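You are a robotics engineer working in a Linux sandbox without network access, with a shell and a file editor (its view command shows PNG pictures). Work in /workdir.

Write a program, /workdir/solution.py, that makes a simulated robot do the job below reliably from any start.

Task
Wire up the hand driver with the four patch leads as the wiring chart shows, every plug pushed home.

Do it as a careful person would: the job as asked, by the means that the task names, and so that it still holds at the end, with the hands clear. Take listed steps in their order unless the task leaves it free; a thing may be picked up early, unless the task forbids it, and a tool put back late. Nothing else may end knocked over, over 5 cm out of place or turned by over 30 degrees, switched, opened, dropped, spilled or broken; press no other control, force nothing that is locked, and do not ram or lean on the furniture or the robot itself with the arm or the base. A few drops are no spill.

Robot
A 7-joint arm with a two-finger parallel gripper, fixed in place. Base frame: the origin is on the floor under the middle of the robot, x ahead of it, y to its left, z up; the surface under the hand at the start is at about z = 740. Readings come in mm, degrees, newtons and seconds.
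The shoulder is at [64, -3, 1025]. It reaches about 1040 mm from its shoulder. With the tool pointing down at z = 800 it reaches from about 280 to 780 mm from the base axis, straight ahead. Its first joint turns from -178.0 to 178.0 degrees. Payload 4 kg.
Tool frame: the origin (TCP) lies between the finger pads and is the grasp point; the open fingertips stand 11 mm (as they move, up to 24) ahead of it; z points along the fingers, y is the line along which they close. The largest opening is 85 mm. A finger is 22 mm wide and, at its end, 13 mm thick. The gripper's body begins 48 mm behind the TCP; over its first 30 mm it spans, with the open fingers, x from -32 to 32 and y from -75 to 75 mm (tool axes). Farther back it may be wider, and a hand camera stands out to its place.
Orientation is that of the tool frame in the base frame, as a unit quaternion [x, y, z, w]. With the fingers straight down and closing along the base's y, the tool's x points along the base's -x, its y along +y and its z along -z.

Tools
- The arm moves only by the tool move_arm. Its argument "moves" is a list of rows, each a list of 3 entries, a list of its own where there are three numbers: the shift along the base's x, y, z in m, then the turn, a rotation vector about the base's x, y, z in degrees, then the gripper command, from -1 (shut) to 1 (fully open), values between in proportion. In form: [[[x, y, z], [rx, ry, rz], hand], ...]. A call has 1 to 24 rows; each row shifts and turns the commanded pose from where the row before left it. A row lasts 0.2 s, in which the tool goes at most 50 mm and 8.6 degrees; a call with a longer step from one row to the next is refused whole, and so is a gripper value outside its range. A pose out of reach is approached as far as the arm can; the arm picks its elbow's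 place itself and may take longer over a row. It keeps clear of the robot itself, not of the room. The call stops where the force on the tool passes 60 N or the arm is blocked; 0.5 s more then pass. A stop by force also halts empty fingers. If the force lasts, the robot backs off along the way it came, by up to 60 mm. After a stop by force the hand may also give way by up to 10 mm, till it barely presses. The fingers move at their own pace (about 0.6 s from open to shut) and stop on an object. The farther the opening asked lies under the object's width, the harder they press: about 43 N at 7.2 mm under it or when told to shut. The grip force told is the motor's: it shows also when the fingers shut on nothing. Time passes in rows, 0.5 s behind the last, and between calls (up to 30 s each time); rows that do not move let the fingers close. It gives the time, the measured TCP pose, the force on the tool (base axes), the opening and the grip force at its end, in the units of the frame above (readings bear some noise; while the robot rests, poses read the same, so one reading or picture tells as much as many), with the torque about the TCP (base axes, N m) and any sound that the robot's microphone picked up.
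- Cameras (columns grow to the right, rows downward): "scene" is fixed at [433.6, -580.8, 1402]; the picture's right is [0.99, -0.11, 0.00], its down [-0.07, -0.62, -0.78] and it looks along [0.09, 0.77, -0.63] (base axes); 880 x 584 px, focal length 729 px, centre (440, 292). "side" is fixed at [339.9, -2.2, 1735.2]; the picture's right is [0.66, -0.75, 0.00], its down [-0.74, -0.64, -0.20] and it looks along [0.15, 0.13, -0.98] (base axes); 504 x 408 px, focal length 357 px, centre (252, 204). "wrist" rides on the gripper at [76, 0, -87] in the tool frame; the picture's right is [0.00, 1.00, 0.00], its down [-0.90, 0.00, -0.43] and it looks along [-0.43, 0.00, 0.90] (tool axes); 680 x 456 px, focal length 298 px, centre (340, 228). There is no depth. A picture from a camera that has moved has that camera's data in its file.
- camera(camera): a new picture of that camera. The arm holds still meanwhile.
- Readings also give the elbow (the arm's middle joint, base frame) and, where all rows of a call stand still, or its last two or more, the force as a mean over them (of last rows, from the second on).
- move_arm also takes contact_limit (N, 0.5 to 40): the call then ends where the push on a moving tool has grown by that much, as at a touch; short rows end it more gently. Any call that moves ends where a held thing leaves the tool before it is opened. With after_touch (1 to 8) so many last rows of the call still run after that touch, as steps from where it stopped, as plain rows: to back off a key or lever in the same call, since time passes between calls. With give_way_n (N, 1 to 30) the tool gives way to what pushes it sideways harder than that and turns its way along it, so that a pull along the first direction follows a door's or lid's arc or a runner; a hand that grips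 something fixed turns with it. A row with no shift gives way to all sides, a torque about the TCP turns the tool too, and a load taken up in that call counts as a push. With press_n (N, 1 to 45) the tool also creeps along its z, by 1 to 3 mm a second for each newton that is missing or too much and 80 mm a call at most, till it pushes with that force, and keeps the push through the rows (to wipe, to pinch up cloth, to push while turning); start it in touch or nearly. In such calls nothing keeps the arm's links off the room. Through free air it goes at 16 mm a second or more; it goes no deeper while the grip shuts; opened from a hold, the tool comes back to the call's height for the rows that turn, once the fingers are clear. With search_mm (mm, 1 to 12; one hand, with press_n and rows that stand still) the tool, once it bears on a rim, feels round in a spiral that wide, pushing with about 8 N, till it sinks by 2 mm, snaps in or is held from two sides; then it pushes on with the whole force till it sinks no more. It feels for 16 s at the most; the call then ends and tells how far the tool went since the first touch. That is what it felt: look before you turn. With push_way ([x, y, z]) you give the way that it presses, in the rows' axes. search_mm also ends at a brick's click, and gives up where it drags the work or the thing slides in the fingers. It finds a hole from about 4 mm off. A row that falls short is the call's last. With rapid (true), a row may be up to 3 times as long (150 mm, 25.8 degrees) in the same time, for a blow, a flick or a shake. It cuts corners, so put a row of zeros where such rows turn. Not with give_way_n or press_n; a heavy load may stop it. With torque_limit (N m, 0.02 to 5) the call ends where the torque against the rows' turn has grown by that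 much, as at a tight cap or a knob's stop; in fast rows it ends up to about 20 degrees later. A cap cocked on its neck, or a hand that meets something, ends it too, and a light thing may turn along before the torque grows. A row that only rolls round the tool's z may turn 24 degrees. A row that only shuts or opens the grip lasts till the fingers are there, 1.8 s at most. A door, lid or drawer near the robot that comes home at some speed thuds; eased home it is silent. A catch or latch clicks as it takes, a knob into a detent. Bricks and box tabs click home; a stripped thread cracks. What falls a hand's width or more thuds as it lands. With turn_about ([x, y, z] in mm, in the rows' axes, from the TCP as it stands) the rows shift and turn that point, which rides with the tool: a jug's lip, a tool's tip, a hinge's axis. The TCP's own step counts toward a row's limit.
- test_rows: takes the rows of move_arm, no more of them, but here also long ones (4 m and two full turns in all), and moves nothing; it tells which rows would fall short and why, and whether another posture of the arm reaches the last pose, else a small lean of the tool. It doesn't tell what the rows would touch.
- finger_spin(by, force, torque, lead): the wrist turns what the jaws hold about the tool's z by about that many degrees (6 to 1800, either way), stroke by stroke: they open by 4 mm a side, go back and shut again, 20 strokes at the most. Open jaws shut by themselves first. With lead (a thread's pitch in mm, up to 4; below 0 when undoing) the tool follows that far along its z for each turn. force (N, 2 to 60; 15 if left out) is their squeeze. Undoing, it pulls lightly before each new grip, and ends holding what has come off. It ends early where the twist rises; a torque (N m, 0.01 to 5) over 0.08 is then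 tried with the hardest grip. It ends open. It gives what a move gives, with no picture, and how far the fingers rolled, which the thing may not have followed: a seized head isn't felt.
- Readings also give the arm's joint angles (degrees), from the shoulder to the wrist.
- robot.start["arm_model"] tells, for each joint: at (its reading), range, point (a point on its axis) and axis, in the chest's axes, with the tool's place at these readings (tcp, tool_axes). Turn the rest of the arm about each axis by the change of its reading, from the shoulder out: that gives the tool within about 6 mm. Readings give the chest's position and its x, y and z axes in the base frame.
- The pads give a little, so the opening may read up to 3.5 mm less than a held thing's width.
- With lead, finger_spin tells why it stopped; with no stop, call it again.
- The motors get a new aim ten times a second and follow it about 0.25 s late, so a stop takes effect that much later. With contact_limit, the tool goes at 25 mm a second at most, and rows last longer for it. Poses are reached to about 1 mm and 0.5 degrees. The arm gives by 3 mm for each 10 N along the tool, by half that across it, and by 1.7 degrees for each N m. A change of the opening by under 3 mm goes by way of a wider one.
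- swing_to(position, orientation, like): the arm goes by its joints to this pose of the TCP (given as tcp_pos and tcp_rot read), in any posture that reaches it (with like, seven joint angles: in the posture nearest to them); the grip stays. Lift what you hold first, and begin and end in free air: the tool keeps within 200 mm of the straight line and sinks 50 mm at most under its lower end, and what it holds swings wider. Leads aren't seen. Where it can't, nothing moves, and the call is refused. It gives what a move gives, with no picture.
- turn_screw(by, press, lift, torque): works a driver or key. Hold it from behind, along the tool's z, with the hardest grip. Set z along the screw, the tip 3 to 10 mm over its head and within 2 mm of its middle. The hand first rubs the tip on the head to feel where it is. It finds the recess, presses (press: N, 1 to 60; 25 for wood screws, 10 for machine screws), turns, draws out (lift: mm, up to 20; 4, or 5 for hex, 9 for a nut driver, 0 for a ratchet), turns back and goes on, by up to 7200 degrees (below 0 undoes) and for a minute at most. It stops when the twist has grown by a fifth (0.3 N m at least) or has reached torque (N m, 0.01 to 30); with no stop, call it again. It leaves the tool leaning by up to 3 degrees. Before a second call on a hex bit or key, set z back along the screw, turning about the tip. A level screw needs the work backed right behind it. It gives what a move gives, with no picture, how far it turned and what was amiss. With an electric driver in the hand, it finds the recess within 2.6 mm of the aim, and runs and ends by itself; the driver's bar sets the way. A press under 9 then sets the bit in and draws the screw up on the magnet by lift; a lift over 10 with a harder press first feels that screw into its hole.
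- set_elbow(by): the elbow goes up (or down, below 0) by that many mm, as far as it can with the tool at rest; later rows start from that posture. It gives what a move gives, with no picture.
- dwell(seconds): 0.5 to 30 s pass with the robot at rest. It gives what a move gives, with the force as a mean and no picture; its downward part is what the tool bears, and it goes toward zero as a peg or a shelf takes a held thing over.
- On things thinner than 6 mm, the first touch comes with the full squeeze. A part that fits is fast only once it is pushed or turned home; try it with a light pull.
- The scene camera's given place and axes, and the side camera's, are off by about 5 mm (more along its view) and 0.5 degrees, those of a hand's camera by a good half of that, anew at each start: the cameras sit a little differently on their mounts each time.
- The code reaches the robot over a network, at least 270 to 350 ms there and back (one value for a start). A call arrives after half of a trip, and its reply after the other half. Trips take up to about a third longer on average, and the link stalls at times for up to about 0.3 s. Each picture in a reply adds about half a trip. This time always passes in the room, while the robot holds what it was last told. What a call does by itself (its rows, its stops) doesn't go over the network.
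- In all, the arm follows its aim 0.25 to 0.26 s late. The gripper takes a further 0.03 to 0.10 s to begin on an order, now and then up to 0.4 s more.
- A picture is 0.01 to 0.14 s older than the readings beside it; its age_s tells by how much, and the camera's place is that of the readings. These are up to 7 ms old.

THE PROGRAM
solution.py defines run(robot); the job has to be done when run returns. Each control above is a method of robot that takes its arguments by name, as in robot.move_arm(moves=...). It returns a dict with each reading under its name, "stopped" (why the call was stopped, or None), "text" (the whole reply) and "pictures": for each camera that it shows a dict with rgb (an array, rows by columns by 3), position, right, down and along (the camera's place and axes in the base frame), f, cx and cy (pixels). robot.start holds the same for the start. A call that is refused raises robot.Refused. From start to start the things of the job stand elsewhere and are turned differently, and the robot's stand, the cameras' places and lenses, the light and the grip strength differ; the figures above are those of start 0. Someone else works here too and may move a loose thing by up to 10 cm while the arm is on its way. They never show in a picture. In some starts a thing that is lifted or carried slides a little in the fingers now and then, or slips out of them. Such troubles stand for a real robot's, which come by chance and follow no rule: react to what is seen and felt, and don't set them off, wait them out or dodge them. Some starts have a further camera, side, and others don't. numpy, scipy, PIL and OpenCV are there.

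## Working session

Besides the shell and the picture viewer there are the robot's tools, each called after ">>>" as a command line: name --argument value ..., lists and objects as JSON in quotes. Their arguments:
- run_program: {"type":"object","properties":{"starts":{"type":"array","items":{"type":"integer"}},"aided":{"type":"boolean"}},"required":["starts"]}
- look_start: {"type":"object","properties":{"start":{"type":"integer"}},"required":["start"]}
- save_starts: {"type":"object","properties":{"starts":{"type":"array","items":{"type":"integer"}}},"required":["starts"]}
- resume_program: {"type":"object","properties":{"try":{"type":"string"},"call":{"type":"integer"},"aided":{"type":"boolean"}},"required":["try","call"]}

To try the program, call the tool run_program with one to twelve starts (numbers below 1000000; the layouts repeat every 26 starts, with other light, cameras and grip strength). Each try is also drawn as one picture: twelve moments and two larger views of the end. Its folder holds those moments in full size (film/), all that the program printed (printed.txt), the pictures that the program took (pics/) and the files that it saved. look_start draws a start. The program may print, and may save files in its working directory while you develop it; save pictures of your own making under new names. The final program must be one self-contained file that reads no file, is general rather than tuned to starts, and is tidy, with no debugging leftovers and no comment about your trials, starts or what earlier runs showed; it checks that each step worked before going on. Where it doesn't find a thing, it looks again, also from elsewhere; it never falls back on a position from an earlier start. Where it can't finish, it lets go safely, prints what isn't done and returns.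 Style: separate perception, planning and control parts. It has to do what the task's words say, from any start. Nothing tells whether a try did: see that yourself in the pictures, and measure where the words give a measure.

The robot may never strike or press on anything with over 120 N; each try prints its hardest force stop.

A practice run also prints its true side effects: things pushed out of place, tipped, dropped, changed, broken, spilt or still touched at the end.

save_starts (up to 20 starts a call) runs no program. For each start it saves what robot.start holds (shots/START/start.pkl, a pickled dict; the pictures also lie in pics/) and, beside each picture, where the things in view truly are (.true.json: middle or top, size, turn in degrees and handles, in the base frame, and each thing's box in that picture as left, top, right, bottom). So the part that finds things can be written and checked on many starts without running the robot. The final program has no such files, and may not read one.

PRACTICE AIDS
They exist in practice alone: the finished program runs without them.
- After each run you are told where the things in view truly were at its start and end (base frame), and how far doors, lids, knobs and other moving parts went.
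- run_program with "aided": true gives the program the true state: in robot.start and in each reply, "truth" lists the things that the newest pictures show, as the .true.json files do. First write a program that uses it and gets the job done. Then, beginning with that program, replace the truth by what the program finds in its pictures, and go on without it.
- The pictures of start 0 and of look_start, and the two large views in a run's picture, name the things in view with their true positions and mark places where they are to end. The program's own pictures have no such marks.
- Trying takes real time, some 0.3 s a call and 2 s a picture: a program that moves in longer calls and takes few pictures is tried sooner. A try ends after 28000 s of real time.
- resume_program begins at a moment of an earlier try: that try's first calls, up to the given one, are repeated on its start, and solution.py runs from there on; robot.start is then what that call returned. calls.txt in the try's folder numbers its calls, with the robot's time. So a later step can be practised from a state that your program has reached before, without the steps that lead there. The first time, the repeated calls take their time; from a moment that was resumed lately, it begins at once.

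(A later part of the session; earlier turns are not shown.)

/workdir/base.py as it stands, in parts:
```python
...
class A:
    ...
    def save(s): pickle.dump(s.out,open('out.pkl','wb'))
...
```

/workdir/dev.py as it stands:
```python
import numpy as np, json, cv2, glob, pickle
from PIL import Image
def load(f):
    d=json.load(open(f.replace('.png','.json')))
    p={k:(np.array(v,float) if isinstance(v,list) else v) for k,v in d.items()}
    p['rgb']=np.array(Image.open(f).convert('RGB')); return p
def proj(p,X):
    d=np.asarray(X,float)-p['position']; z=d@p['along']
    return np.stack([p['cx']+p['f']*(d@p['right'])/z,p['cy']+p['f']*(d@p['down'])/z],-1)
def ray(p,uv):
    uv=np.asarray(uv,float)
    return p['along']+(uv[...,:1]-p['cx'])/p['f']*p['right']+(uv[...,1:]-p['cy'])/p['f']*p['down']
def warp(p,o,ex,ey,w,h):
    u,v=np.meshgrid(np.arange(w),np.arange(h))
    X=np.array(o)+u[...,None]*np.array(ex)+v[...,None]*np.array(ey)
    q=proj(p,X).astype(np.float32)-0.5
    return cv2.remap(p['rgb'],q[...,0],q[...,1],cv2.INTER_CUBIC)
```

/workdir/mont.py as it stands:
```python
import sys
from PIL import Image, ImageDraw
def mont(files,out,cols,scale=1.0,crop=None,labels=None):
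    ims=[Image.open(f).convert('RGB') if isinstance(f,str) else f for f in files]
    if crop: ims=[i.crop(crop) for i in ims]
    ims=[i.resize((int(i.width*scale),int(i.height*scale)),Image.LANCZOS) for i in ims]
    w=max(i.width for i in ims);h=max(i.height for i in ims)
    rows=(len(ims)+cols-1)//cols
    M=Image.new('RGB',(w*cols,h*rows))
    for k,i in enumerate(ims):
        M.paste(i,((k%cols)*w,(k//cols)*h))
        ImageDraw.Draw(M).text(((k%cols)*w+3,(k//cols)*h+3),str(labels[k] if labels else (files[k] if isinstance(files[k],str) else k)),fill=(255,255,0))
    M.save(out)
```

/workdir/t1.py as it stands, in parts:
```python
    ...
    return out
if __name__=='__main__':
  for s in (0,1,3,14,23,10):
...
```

>>> run_program --starts '[0]' --aided true

```text
start 0: the program ran to its end; ended at 98 s after 69 calls; force stops 0; side effects: none; picture: runs/005_start0/film.png
truly, at the start (base frame, mm): red patch lead middle [520.0, 277.0, 744.0]; red plug middle [609.0, 366.0, 748.0], turned -68.0 degrees; red plug middle [643.0, 273.0, 748.0], turned -69.0 degrees; yellow patch lead middle [493.0, 167.0, 744.0]; yellow plug middle [613.0, 221.0, 748.0], turned -89.0 degrees; yellow plug middle [621.0, 122.0, 748.0], turned -88.0 degrees; black patch lead middle [436.0, 149.0, 745.0]; black plug middle [562.0, 163.0, 748.0], turned -105.0 degrees; black plug middle [533.0, 68.0, 748.0], turned -107.0 degrees; blue patch lead middle [450.0, -113.0, 743.0]; blue plug middle [564.0, -60.0, 748.0], turned -89.0 degrees; blue plug middle [567.0, -160.0, 748.0], turned -89.0 degrees
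truly, at the end (base frame, mm): red patch lead middle [520.0, 277.0, 744.0]; red plug middle [609.0, 366.0, 748.0], turned -68.0 degrees; red plug middle [643.0, 273.0, 748.0], turned -69.0 degrees; yellow patch lead middle [493.0, 167.0, 744.0]; yellow plug middle [613.0, 221.0, 748.0], turned -89.0 degrees; yellow plug middle [621.0, 122.0, 748.0], turned -88.0 degrees; black patch lead middle [436.0, 149.0, 745.0]; black plug middle [562.0, 163.0, 748.0], turned -105.0 degrees; black plug middle [533.0, 68.0, 748.0], turned -107.0 degrees; blue patch lead middle [513.0, -35.0, 750.0]; blue plug middle [662.0, 15.0, 776.0], turned -90.0 degrees; blue plug middle [569.0, -159.0, 748.0], turned -119.0 degrees; wiring chart middle [885.0, 102.0, 913.0], turned -87.0 degrees
7, 794.0] err [-0.7 -0.1  0.1]   F [-4.6, 1.8, 0.3] M [0.07, 0.06, 0.04] 16.1 42.5 [-17, 49, -31, 92, -136, -35, -36] [('mean force', [-4.83, 2.04, 0.52])]
go [647.6, 14.5, 794.2] err [ 0.9 -0.2  0.2]   F [-3.1, 2.5, 0.2] M [0.04, 0.07, 0.08] 16.1 43.0 [-17, 49, -31, 92, -136, -35, -36] [('mean force', [-3.24, 2.07, 0.25])]
go [648.0, 14.5, 794.2] err [-0.6  0.   0. ]   F [-4.0, 1.3, 0.2] M [0.03, 0.07, 0.03] 16.1 43.3 [-17, 49, -31, 92, -136, -35, -36] [('mean force', [-4.45, 2.02, 0.44])]
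go [648.3, 14.6, 794.0] err [-0.7  0.1 -0.2]   F [-6.0, 1.8, 2.4] M [0.02, 0.05, 0.08] 16.1 42.8 [-17, 49, -31, 92, -136, -35, -36] [('mean force', [-5.7, 1.84, 1.88])]
go [648.6, 14.6, 794.1] err [-0.7  0.   0.1]   F [-7.7, 1.6, 1.9] M [0.04, 0.11, 0.07] 16.1 42.6 [-17, 49, -31, 92, -136, -35, -36] [('mean force', [-6.61, 1.9, 1.28])]
go [649.3, 14.6, 793.9] err [-0.3  0.  -0.2]   F [-7.8, 1.1, 2.3] M [0.06, 0.07, 0.07] 16.1 42.8 [-17, 49, -31, 92, -136, -35, -36] [('mean force', [-8.07, 1.53, 2.14])]
go [649.5, 14.7, 794.0] err [-0.8  0.1  0.1]   F [-8.4, 1.4, 2.1] M [0.01, 0.08, 0.04] 16.1 42.3 [-17, 50, -31, 91, -137, -36, -36] [('mean force', [-8.8, 1.09, 2.2])]
go [650.0, 14.8, 794.0] err [-0.5  0.1  0. ]   F [-9.7, 1.1, 2.6] M [0.01, 0.11, 0.04] 16.1 43.2 [-17, 50, -31, 91, -137, -36, -36] [('mean force', [-9.61, 1.11, 2.42])]
go [650.1, 14.8, 794.0] err [-0.9  0.   0. ]   F [-10.2, 0.5, 4.5] M [0.01, 0.1, 0.03] 16.1 42.0 [-17, 50, -31, 91, -137, -36, -35] [('mean force', [-10.87, 1.23, 2.9])]
go [650.8, 14.7, 794.5] err [-0.3 -0.1  0.5]   F [-12.1, 2.1, 2.7] M [-0.01, 0.12, 0.04] 16.1 42.7 [-17, 50, -31, 91, -137, -36, -35] [('mean force', [-12.04, 1.29, 3.44])]
go [653.7, 14.5, 794.1] err [ 1.9 -0.2 -0.4]   F [-7.9, 0.9, 1.4] M [0.04, 0.08, 0.02] 16.1 43.2 [-17, 50, -31, 90, -137, -36, -35] [('mean force', [-9.29, 0.88, 2.26]), ('heard', 'snap')]
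go [654.8, 14.6, 794.2] err [0.1 0.1 0.1]   F [-9.2, 1.1, 4.4] M [0.02, 0.07, 0.03] 16.1 42.4 [-17, 50, -31, 90, -137, -36, -35] [('mean force', [-10.21, 1.13, 3.93])]
go [654.8, 14.6, 794.3] err [-1.   0.   0.1]   F [-11.2, 0.2, 3.9] M [0.05, 0.09, -0.01] 16.1 42.4 [-17, 50, -31, 90, -137, -36, -35] [('mean force', [-11.55, 0.89, 4.75])]
go [654.8, 14.6, 794.4]    F [-0.2, 0.0, -0.1] M [-0.01, 0.01, 0.0] 33.4 0.1 [-17, 50, -31, 90, -137, -36, -35] [('mean force', [-0.25, 0.2, -0.02])]
go [639.6, 13.6, 843.1] err [ 4.8 -1.  -1.3]   F [0.3, 0.8, -0.6] M [0.02, -0.01, 0.01] 33.4 0.0 [-19, 44, -35, 92, -139, -40, -34] []
```

```bash
cd /workdir; head -48 runs/005_start0/printed.txt | cut -c1-230; python3 -c "
from mont import *
import glob
f=sorted(glob.glob('runs/005_start0/pics/*wrist.png'))
print(len(f))
mont(f[2:11],'v/a.png',3,1.5,crop=(120,100,560,400))
"
```

```text
go [419.9, 130.6, 1121.8] err [-0.1  0.6  1.8] rot [-0.1  0.   0.1]  F [0.0, 0.7, -0.3] M [-0.03, 0.01, -0.02] 85.1 0.0 [27, 9, 9, 82, -2, 88, 162] []
swing [419.8, 129.7, 1120.1] err [-0.2 -0.3  0.1] rot [ 0.1  0.1 -0.1]  F [-0.3, -0.7, -0.3] M [-0.02, 0.0, 0.0] 85.1 0.0 [-19, 15, -51, 81, -168, -89, -32] []
go [447.9, -18.9, 800.5] err [-2.1  1.1  0.5] rot [-0.2  0.  -0.1]  F [0.6, 0.2, 1.0] M [0.02, 0.0, -0.01] 15.8 0.0 [-26, 38, -33, 116, -146, -37, -29] [('mean force', [0.37, -0.52, -0.9])]
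go [451.3, -21.1, 775.2] err [ 1.3 -1.1  0.2]   F [0.2, -0.8, -0.4] M [0.02, -0.04, 0.01] 15.8 0.1 [-24, 41, -30, 116, -143, -33, -31] []
go [451.0, -20.1, 764.4] err [ 1.  -0.1  9.4]  stopped in row 6: the force on the tool changed by as much as was asked; the commanded pose now lies on the row's line, as far along as the tool got F [-0.4, 0.0, 1.0] M [0.0, 0.0, -0
go [450.2, -19.4, 800.4] err [0.2 0.6 0.4] rot [ 0.1 -0.1  0.2]  F [-0.3, 0.9, 0.3] M [0.0, 0.02, -0.03] 15.8 0.2 [-16, 30, -16, 131, -126, -9, -50] []
go [449.8, -19.9, 774.6] err [-0.2  0.1 -0.4]   F [0.1, -0.2, 0.3] M [0.01, 0.02, 0.01] 15.8 0.1 [-5, 33, -2, 132, -122, 0, -55] []
go [449.5, -20.4, 766.3] err [-0.5 -0.4 11.3]  stopped in row 5: the force on the tool changed by as much as was asked; the commanded pose now lies on the row's line, as far along as the tool got F [0.7, 0.4, 1.1] M [0.03, -0.02, 
go [450.9, -20.1, 775.3] err [ 0.9 -0.1  0.3]   F [-0.3, 0.8, 0.0] M [-0.01, 0.0, -0.01] 33.4 0.1 [-6, 33, -3, 132, -121, -1, -55] [('mean force', [-0.1, -0.03, 0.22])]
go [450.3, -19.4, 765.1] err [ 0.3  0.6 10.1]  stopped in row 5: the force on the tool changed by as much as was asked; the commanded pose now lies on the row's line, as far along as the tool got F [-0.8, -0.6, 1.0] M [0.02, 0.0, 
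go [449.9, -19.0, 799.8] err [-0.1  1.  -0.2]   F [0.4, 1.1, -0.3] M [0.01, -0.01, -0.03] 33.4 0.1 [-14, 30, -14, 131, -129, -8, -47] []
go [450.5, -19.8, 799.5] err [-0.4 -0.8 -0.3]   F [0.5, 0.4, 0.4] M [0.01, -0.02, -0.06] 33.4 0.0 [-15, 30, -14, 130, -129, -9, -47] []
go [450.6, -18.8, 800.7] err [0.1 0.  1.2]   F [0.9, -0.2, -0.1] M [-0.01, 0.01, 0.01] 33.4 0.0 [-15, 30, -15, 130, -129, -9, -47] []
go [451.7, -19.8, 800.5] err [ 1.1  0.  -0.2]   F [-1.2, 0.4, 0.6] M [-0.03, 0.01, -0.01] 33.4 0.1 [-15, 30, -15, 130, -129, -9, -47] []
go [451.4, -20.7, 800.6] err [-0.3 -0.9 -0.4]   F [0.0, 0.0, 0.4] M [0.02, 0.0, 0.02] 33.4 0.0 [-15, 30, -15, 130, -129, -9, -47] []
go [451.4, -20.7, 800.5] err [0.  0.  0.4]   F [-0.2, -0.7, 0.1] M [0.02, -0.02, -0.01] 33.4 0.1 [-15, 30, -15, 130, -129, -9, -47] []
go [451.4, -20.7, 800.6] err [0.5 0.  0.1]   F [-0.8, 0.6, 1.0] M [-0.04, 0.0, 0.02] 33.4 0.0 [-15, 30, -15, 130, -129, -9, -47] []
go [451.4, -20.7, 800.6] err [0. 0. 0.]   F [0.2, 0.5, -0.4] M [0.0, 0.03, 0.0] 33.4 0.1 [-15, 30, -15, 130, -129, -9, -47] [('mean force', [0.19, -0.21, 0.0])]
go [451.4, -20.7, 800.6] err [ 0.  -0.3  0. ]   F [-0.6, -0.4, 0.9] M [0.0, 0.01, 0.01] 33.4 0.2 [-15, 30, -15, 130, -129, -9, -47] []
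go [557.6, -59.6, 807.2] err [-0.2  0.5  0.3] rot [-0.3 -0.3 -0.1]  F [0.1, -0.4, -0.6] M [0.05, 0.01, 0.07] 33.4 0.1 [-30, 41, -32, 109, -136, -26, -30] []
go [557.2, -59.7, 807.6] err [-0.6  0.4  0.7] rot [0.4 0.4 0. ]  F [0.6, 0.0, 0.1] M [-0.01, 0.03, 0.04] 33.4 0.1 [-29, 40, -31, 110, -135, -25, -32] []
go [557.2, -60.0, 765.5] err [-0.6  0.1 -1.4] rot [-0.3 -0.2  0. ]  F [-0.2, -0.6, -0.2] M [0.04, -0.01, -0.02] 33.4 0.1 [-26, 44, -25, 111, -131, -19, -35] []
go [557.3, -60.4, 766.4]    F [0.6, -1.3, 1.1] M [-0.04, 0.0, -0.02] 16.1 42.3 [-26, 44, -25, 110, -131, -19, -35] [('mean force', [0.15, -0.16, 0.81])]
off [-0.32599358  0.24196615 19.12054342]
go [557.6, -60.4, 803.8] err [ 0.3  0.  -2.6]   F [-0.1, 0.9, -0.8] M [0.0, -0.01, 0.01] 16.1 42.8 [-30, 41, -32, 109, -135, -26, -31] []
go [601.2, 14.6, 793.0] err [ 0.3  0.6 -0.3] rot [ 0.4  0.1 -0.1]  F [-0.3, -0.7, 0.0] M [0.0, 0.0, 0.04] 16.1 42.2 [-16, 44, -28, 102, -134, -29, -41] []
go [601.0, 13.6, 794.7] err [ 0.1 -0.4  1.4] rot [ 0.2  0.1 -0.1]  F [-0.7, 1.0, 0.0] M [0.0, 0.0, 0.0] 16.1 42.7 [-17, 44, -28, 102, -134, -29, -41] []
go [621.0, 14.7, 792.5] err [ 0.1  0.7 -0.8] rot [-0.3  0.2  0.3]  F [-0.2, -0.1, -0.2] M [-0.03, 0.0, 0.02] 16.1 43.2 [-17, 47, -29, 98, -136, -31, -39] []
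go [620.7, 13.6, 793.9] err [-0.2 -0.4  0.6] rot [ 0.1  0.1 -0.1]  F [-0.1, -0.4, -0.9] M [0.01, -0.03, 0.01] 16.1 42.4 [-17, 46, -29, 98, -135, -31, -39] []
go [635.9, 14.4, 792.4] err [-0.   0.4 -0.9] rot [-0.3 -0.4 -0. ]  F [-0.5, 0.4, -0.5] M [0.04, -0.03, -0.02] 16.1 43.0 [-17, 48, -31, 94, -136, -34, -36] []
go [636.7, 13.1, 794.5] err [ 0.8 -0.9  1.2] rot [ 0.1  0.2 -0.2]  F [-0.4, 0.1, -0.4] M [-0.02, -0.03, 0.0] 16.1 42.6 [-17, 48, -30, 95, -136, -33, -37] []
go [636.6, 14.1, 792.9] err [-0.3  0.1 -0.4]   F [0.6, -0.1, -0.7] M [-0.01, -0.01, 0.03] 16.1 42.6 [-17, 48, -30, 95, -136, -33, -37] [('mean force', [0.31, -0.01, -0.37])]
go [637.1, 14.0, 793.2] err [-0.5 -0.1  0.3]   F [0.8, 0.0, 0.9] M [0.0, -0.01, 0.0] 16.1 42.7 [-17, 48, -30, 95, -136, -33, -37] [('mean force', [0.09, 0.02, -0.35])]
go [638.3, 13.8, 793.2] err [ 0.2 -0.2  0. ]   F [-0.8, -0.7, -1.3] M [-0.01, 0.0, -0.05] 16.1 43.2 [-17, 48, -30, 94, -136, -33, -37] [('mean force', [-0.23, -0.25, -0.19])]
go [639.2, 14.0, 793.0] err [-0.1  0.2 -0.2]   F [-0.3, -0.3, 0.1] M [0.01, -0.01, 0.01] 16.1 42.4 [-17, 48, -30, 94, -136, -33, -37] [('mean force', [0.0, 0.04, -0.23])]
go [640.2, 13.7, 793.2] err [ 0.  -0.3  0.2]   F [0.3, -0.1, -0.8] M [0.03, 0.0, 0.02] 16.1 42.9 [-17, 48, -30, 94, -136, -34, -37] [('mean force', [0.32, 0.0, -0.1])]
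go [641.7, 14.4, 793.3] err [0.5 0.7 0.1]   F [-0.6, 0.2, 1.1] M [0.01, -0.01, 0.0] 16.1 42.8 [-17, 48, -30, 94, -136, -34, -37] [('mean force', [0.28, -0.18, -0.01])]
go [642.2, 14.3, 793.5] err [-0.5 -0.1  0.2]   F [-0.1, 0.3, -0.3] M [-0.04, 0.01, 0.03] 16.1 42.8 [-17, 49, -30, 94, -136, -34, -37] [('mean force', [-0.14, -0.58, -0.13])]
go [643.0, 14.4, 793.9] err [-0.2  0.1  0.4]   F [-0.7, -1.2, 1.2] M [0.0, -0.01, 0.07] 16.1 42.8 [-17, 49, -30, 93, -136, -34, -37] [('mean force', [-0.64, 0.08, 0.51])]
go [643.6, 14.2, 794.0] err [-0.4 -0.2  0.1]   F [-1.1, 0.3, -0.2] M [0.02, 0.0, 0.02] 16.1 42.6 [-17, 49, -30, 93, -136, -34, -37] [('mean force', [-1.12, 1.19, 0.8])]
go [644.0, 14.3, 794.1] err [-0.6  0.1  0.1]   F [-2.0, 0.1, -0.5] M [-0.01, 0.05, 0.0] 16.1 43.1 [-17, 49, -31, 93, -136, -34, -36] [('mean force', [-2.22, 0.87, 0.16])]
go [645.4, 14.8, 793.9] err [ 0.4  0.5 -0.2]   F [-3.3, 1.6, 1.0] M [0.02, 0.04, 0.07] 16.1 42.5 [-17, 49, -31, 93, -136, -34, -36] [('mean force', [-3.68, 0.96, 1.41])]
go [645.7, 14.7, 794.0] err [-0.7 -0.1  0.1]   F [-4.6, 1.8, 0.3] M [0.07, 0.06, 0.04] 16.1 42.5 [-17, 49, -31, 92, -136, -35, -36] [('mean force', [-4.83, 2.04, 0.52])]
go [647.6, 14.5, 794.2] err [ 0.9 -0.2  0.2]   F [-3.1, 2.5, 0.2] M [0.04, 0.07, 0.08] 16.1 43.0 [-17, 49, -31, 92, -136, -35, -36] [('mean force', [-3.24, 2.07, 0.25])]
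go [648.0, 14.5, 794.2] err [-0.6  0.   0. ]   F [-4.0, 1.3, 0.2] M [0.03, 0.07, 0.03] 16.1 43.3 [-17, 49, -31, 92, -136, -35, -36] [('mean force', [-4.45, 2.02, 0.44])]
go [648.3, 14.6, 794.0] err [-0.7  0.1 -0.2]   F [-6.0, 1.8, 2.4] M [0.02, 0.05, 0.08] 16.1 42.8 [-17, 49, -31, 92, -136, -35, -36] [('mean force', [-5.7, 1.84, 1.88])]
go [648.6, 14.6, 794.1] err [-0.7  0.   0.1]   F [-7.7, 1.6, 1.9] M [0.04, 0.11, 0.07] 16.1 42.6 [-17, 49, -31, 92, -136, -35, -36] [('mean force', [-6.61, 1.9, 1.28])]
go [649.3, 14.6, 793.9] err [-0.3  0.  -0.2]   F [-7.8, 1.1, 2.3] M [0.06, 0.07, 0.07] 16.1 42.8 [-17, 49, -31, 92, -136, -35, -36] [('mean force', [-8.07, 1.53, 2.14])]
12
```

View /workdir/v/a.png

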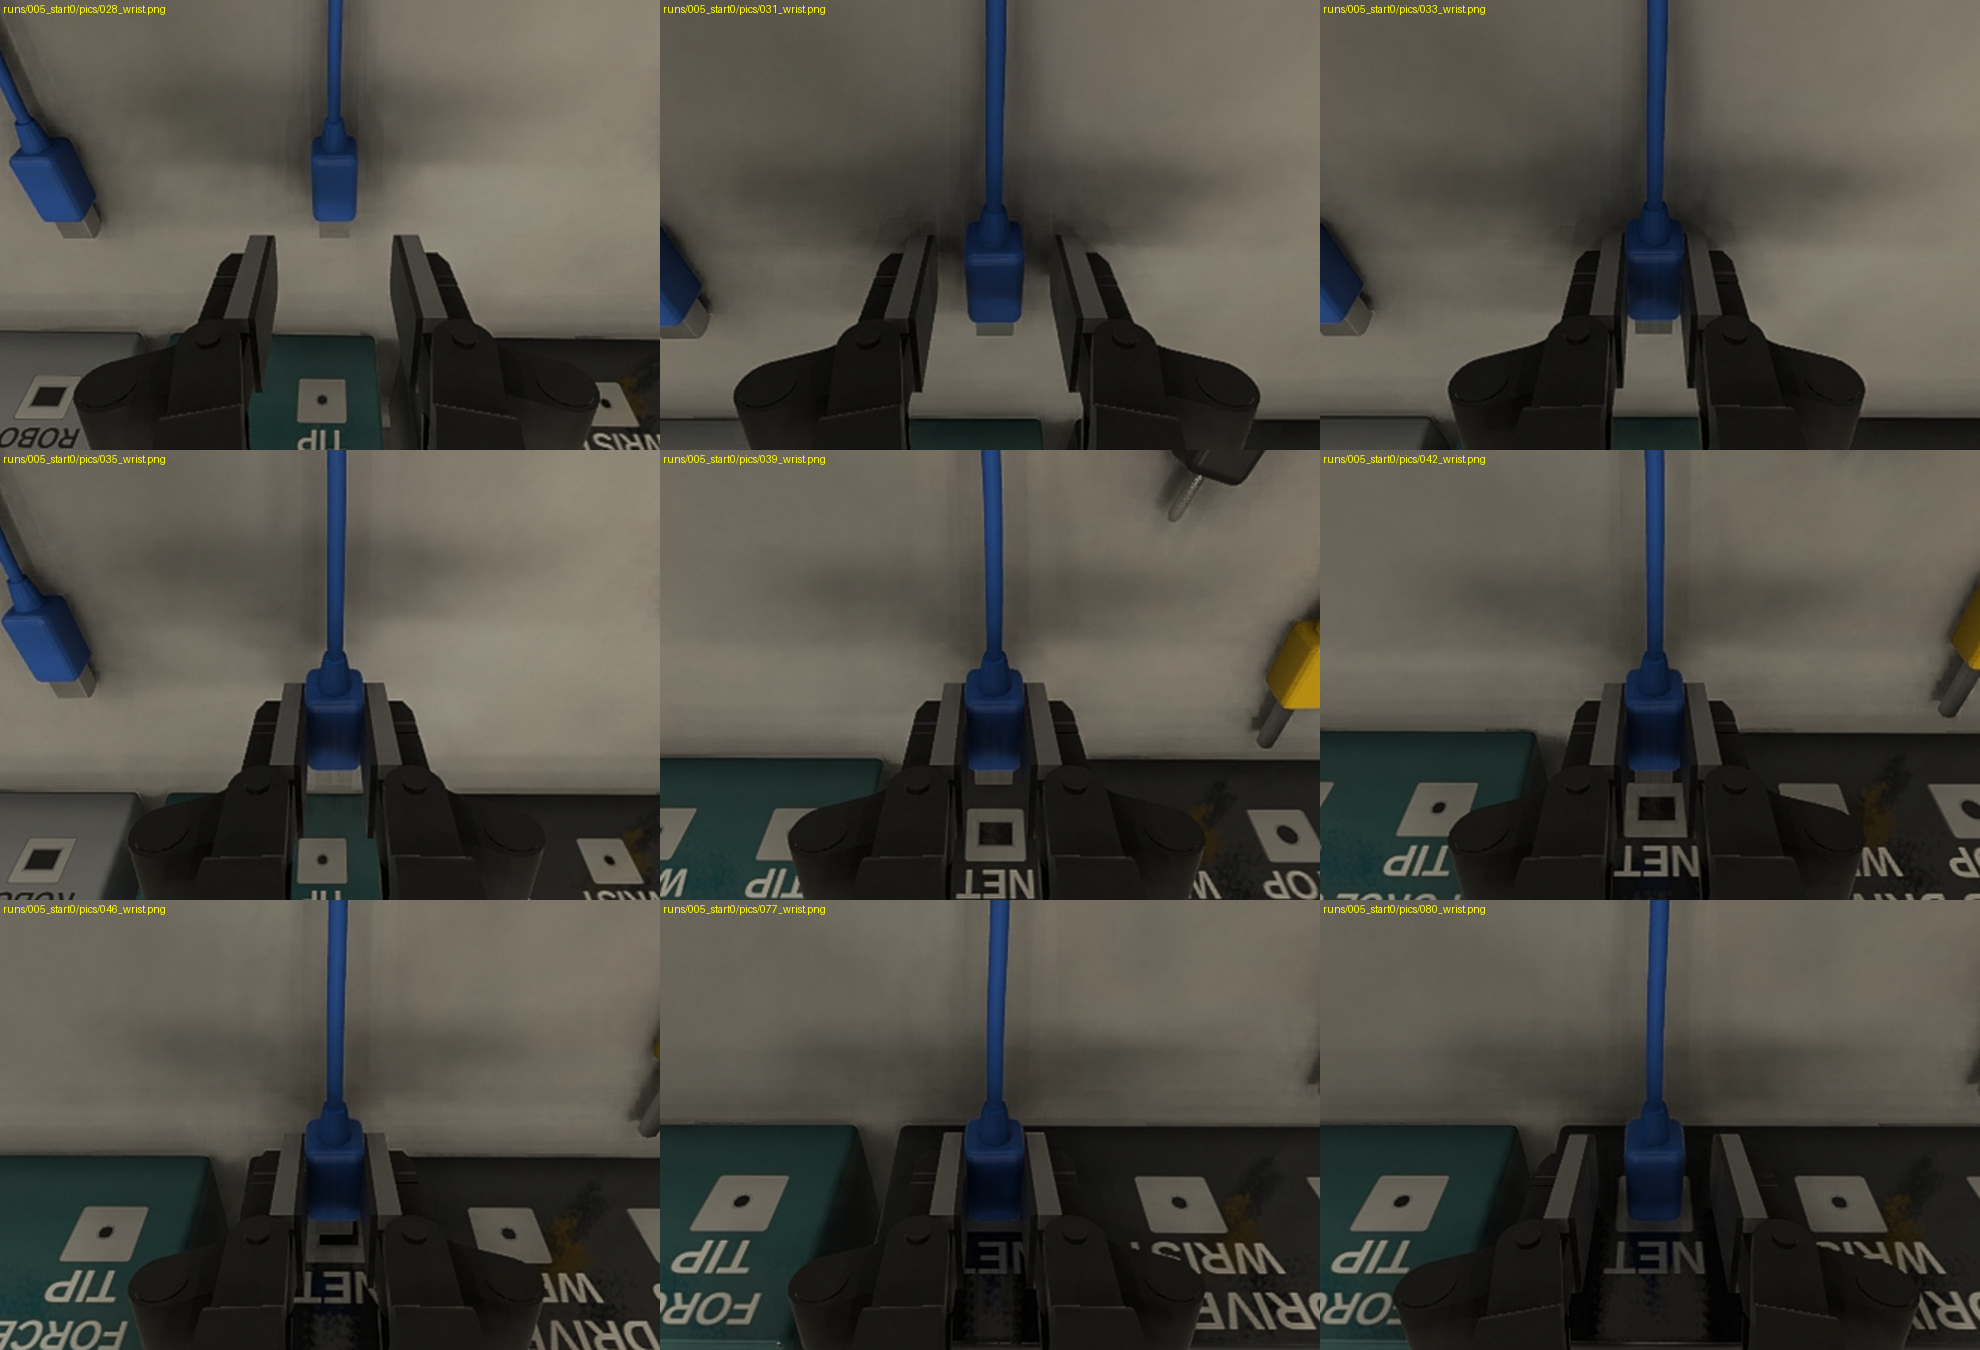

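```bash
cd /workdir; cat > t2.py <<'E'
from dev import *
from scipy.optimize import least_squares
from scipy.spatial.transform import Rotation as Rot
from scipy import ndimage as ndi
def correct(p,rot,t):
    A=np.array([p['right'],p['down'],p['along']]); q=dict(p)
    q['position']=p['position']+A.T@np.array(t); B=Rot.from_rotvec(rot,degrees=True).as_matrix()@A
    q['right'],q['down'],q['along']=B; return q
def chroma(p,col):
    im=p['rgb'].astype(np.float32); w=np.median(im[:200].reshape(-1,3),0); im=im/w
    R,G,B=im[...,0],im[...,1],im[...,2]
    return {'red':R-G,'yellow':G-B,'blue':B-R,'black':1-(R+G+B)/3}[col]
ANG=np.linspace(0,2*np.pi,24,endpoint=False)
def hullpts(p,X,step=1.5):
    uv=proj(p,X); h=cv2.convexHull(uv.astype(np.float32),returnPoints=False)[:,0]
    Y=X[np.r_[h,h[0]]]; q=uv[np.r_[h,h[0]]]; d=np.diff(q,axis=0); s=np.r_[0,np.cumsum(np.hypot(*d.T))]
    t=np.arange(0,s[-1],step); i=np.searchsorted(s,t,side='right')-1; f=((t-s[i])/(s[i+1]-s[i]))[:,None]
    n=np.c_[d[i,1],-d[i,0]]; n/=np.hypot(*n.T)[:,None]
    P=Y[i]*(1-f)+Y[i+1]*f
    n*=np.sign(((proj(p,P)-q.mean(0))*n).sum(1))[:,None]
    return P,n,uv[h].astype(np.float32)
def outline(p,c,R,sh):
    L,W,H,r,bl,b0,b1=sh
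    C=np.array([[x,y,z] for x in(-1,1) for y in(-1,1) for z in (-1,1)])*(np.array([L,W,H])/2-r)@R.T+c
    v=c-p['position'];v/=np.linalg.norm(v);e1=np.cross(v,p['right']);e1/=np.linalg.norm(e1);e2=np.cross(v,e1)
    body=(C[:,None]+r*(np.cos(ANG)[:,None]*e1+np.sin(ANG)[:,None]*e2)).reshape(-1,3)
    ring=lambda x,rad:np.c_[np.full(24,x),rad*np.cos(ANG),rad*np.sin(ANG)]@R.T+c
    Pb,nb,hb=hullpts(p,body); Pt,nt,ht=hullpts(p,np.r_[ring(-L/2,b0),ring(-L/2-bl,b1)])
    _,_,hc=hullpts(p,np.r_[ring(-L/2-bl+1,2.3),ring(-L/2-bl-12,3.5)])
    out=lambda P,h,m:np.array([cv2.pointPolygonTest(h,(float(u),float(v)),True)<-m for u,v in proj(p,P)])
    kb=out(Pb,ht,1.5)&out(Pb,hc,1.5); kt=out(Pt,hb,1.5)&out(Pt,hc,0.7)
    return np.r_[Pb[kb],Pt[kt]],np.r_[nb[kb],nt[kt]]
def edges(img,uv,n,reach):
    t=np.arange(-reach-1,reach+1.01,0.25)
    q=uv[:,None]+t[None,:,None]*n[:,None]-0.5
    s=ndi.map_coordinates(img,[q[...,1],q[...,0]],order=3,mode='nearest',prefilter=False)
    g=(s[:,:-4]-s[:,4:]); tt=t[2:-2]
    i=np.clip((g*np.exp(-0.5*(tt/reach)**2*0.5)).argmax(1),1,len(tt)-2); k=np.arange(len(i))
    a,b,c=g[k,i-1],g[k,i],g[k,i+1]
    d=tt[i]+0.25*np.clip(0.5*(a-c)/np.minimum(a-2*b+c,-1e-6),-1,1)
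    return d,b
def pose(x): return x[:3],Rot.from_euler('ZYX',x[3:6],degrees=True).as_matrix()
def fit(views,col,x,sh,free,reaches=(6,4,2,2,2),prior=None):
    x=np.array(x,float); maps=[chroma(p,col) for p in views]
    for reach in reaches:
        c,R=pose(x); D=[]
        for p,m in zip(views,maps):
            P,n=outline(p,c,R,sh); uv=proj(p,P); d,w=edges(m,uv,n,reach)
            k=w>0.25*np.median(w); D.append((p,((P-c)@R)[k],n[k],(uv+n*d[:,None])[k]))
        def res(y):
            z=x.copy();z[free]=y;c,R=pose(z)
            return np.concatenate([((proj(p,L@R.T+c)-e)*n).sum(1) for p,L,n,e in D])
        r=least_squares(res,x[free],loss='cauchy',f_scale=reach/6); x[free]=r.x
    return x,r.fun,D
def draw(p,x,sh,e=None,z=6,half=45):
    c,R=pose(np.array(x)); u,v=proj(p,c).astype(int); im=np.pad(p['rgb'],((100,100),(100,100),(0,0)))[v+100-half:v+100+half,u+100-half:u+100+half]
    im=cv2.resize((np.clip(im/255*1.5,0,1)**0.8*255).astype(np.uint8),None,fx=z,fy=z,interpolation=cv2.INTER_CUBIC)
    for q in proj(p,outline(p,c,R,sh)[0]): cv2.circle(im,tuple(((q-[u-half,v-half])*z).astype(int)),1,(0,255,0),-1)
    if e is not None:
      for q in e: cv2.circle(im,tuple(((q-[u-half,v-half])*z).astype(int)),1,(255,0,255),-1)
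    return im
if __name__=='__main__':
    P=[correct(load(f),[0.01,-0.07,0.01],[-1.09,1.07,0.23]) for f in sorted(glob.glob('runs/003_start0/pics/*wrist.png'))]
    ims=[]
    for col,x,vs in (('red',[609,366,748,22,0,0],[10,11,8]),('yellow',[603,221,748,1,0,0],[11,10,7]),('black',[531,68.5,748,-17,0,0],[12,13]),('blue',[562.5,-60,748,1,0,0],[13,3,2])):
        V=[P[i] for i in vs]; sh=np.array([30,16,16,2,10,4,2.6]); x,f,D=fit(V,col,x,sh,[0,1,2,3])
        for it in range(6):
            for j,st in enumerate([.3,.2,.2,.3,.5,.2,.2]):
                cost=[]
                for d in(-1,0,1):
                    s=sh.copy();s[j]+=d*st;f=fit(V,col,x,s,[0,1,2,3],(2,))[1];cost.append(np.log1p((f/.33)**2).mean())
                sh[j]+=st*(np.argmin(cost)-1)
            x,f,D=fit(V,col,x,sh,[0,1,2,3],(2,2))
        print(col,x.round(2),sh.round(1),np.median(abs(f)).round(3),fit(V,col,x,sh,[0,1,2,3,4,5],(2,2,2))[0].round(2))
        ims.append(np.vstack([draw(d[0],x,sh,d[3],5) for d in D[:2]]))
    Image.fromarray(np.hstack(ims)).save('v/a.png')
E
time python3 t2.py
```

```text
red [608.77 365.93 747.02  22.19   0.     0.  ] [29.1 15.4 15.6  2.6 12.   4.8  2.4] 0.187 [ 6.0874e+02  3.6583e+02  7.4711e+02  2.2020e+01 -1.9000e-01 -9.9000e-01]
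yellow [602.71 220.23 746.93   1.24   0.     0.  ] [29.4 15.2 15.8  2.6 10.   4.6  2.8] 0.149 [602.7  220.27 746.97   1.29   0.     0.92]
black [530.26  68.12 747.48 -16.86   0.     0.  ] [29.1 15.4 15.2  2.3 10.   4.8  2.8] 0.086 [ 5.3028e+02  6.8150e+01  7.4744e+02 -1.6790e+01  6.0000e-02  6.1000e-01]
blue [562.2  -60.47 747.86   1.48   0.     0.  ] [28.8 15.4 14.8  2.9 11.   4.4  2.6] 0.139 [ 5.6218e+02 -6.0460e+01  7.4788e+02  1.5100e+00 -7.4000e-01  1.4000e-01]
real	0m35.012s
user	0m28.813s
sys	0m5.295s
```

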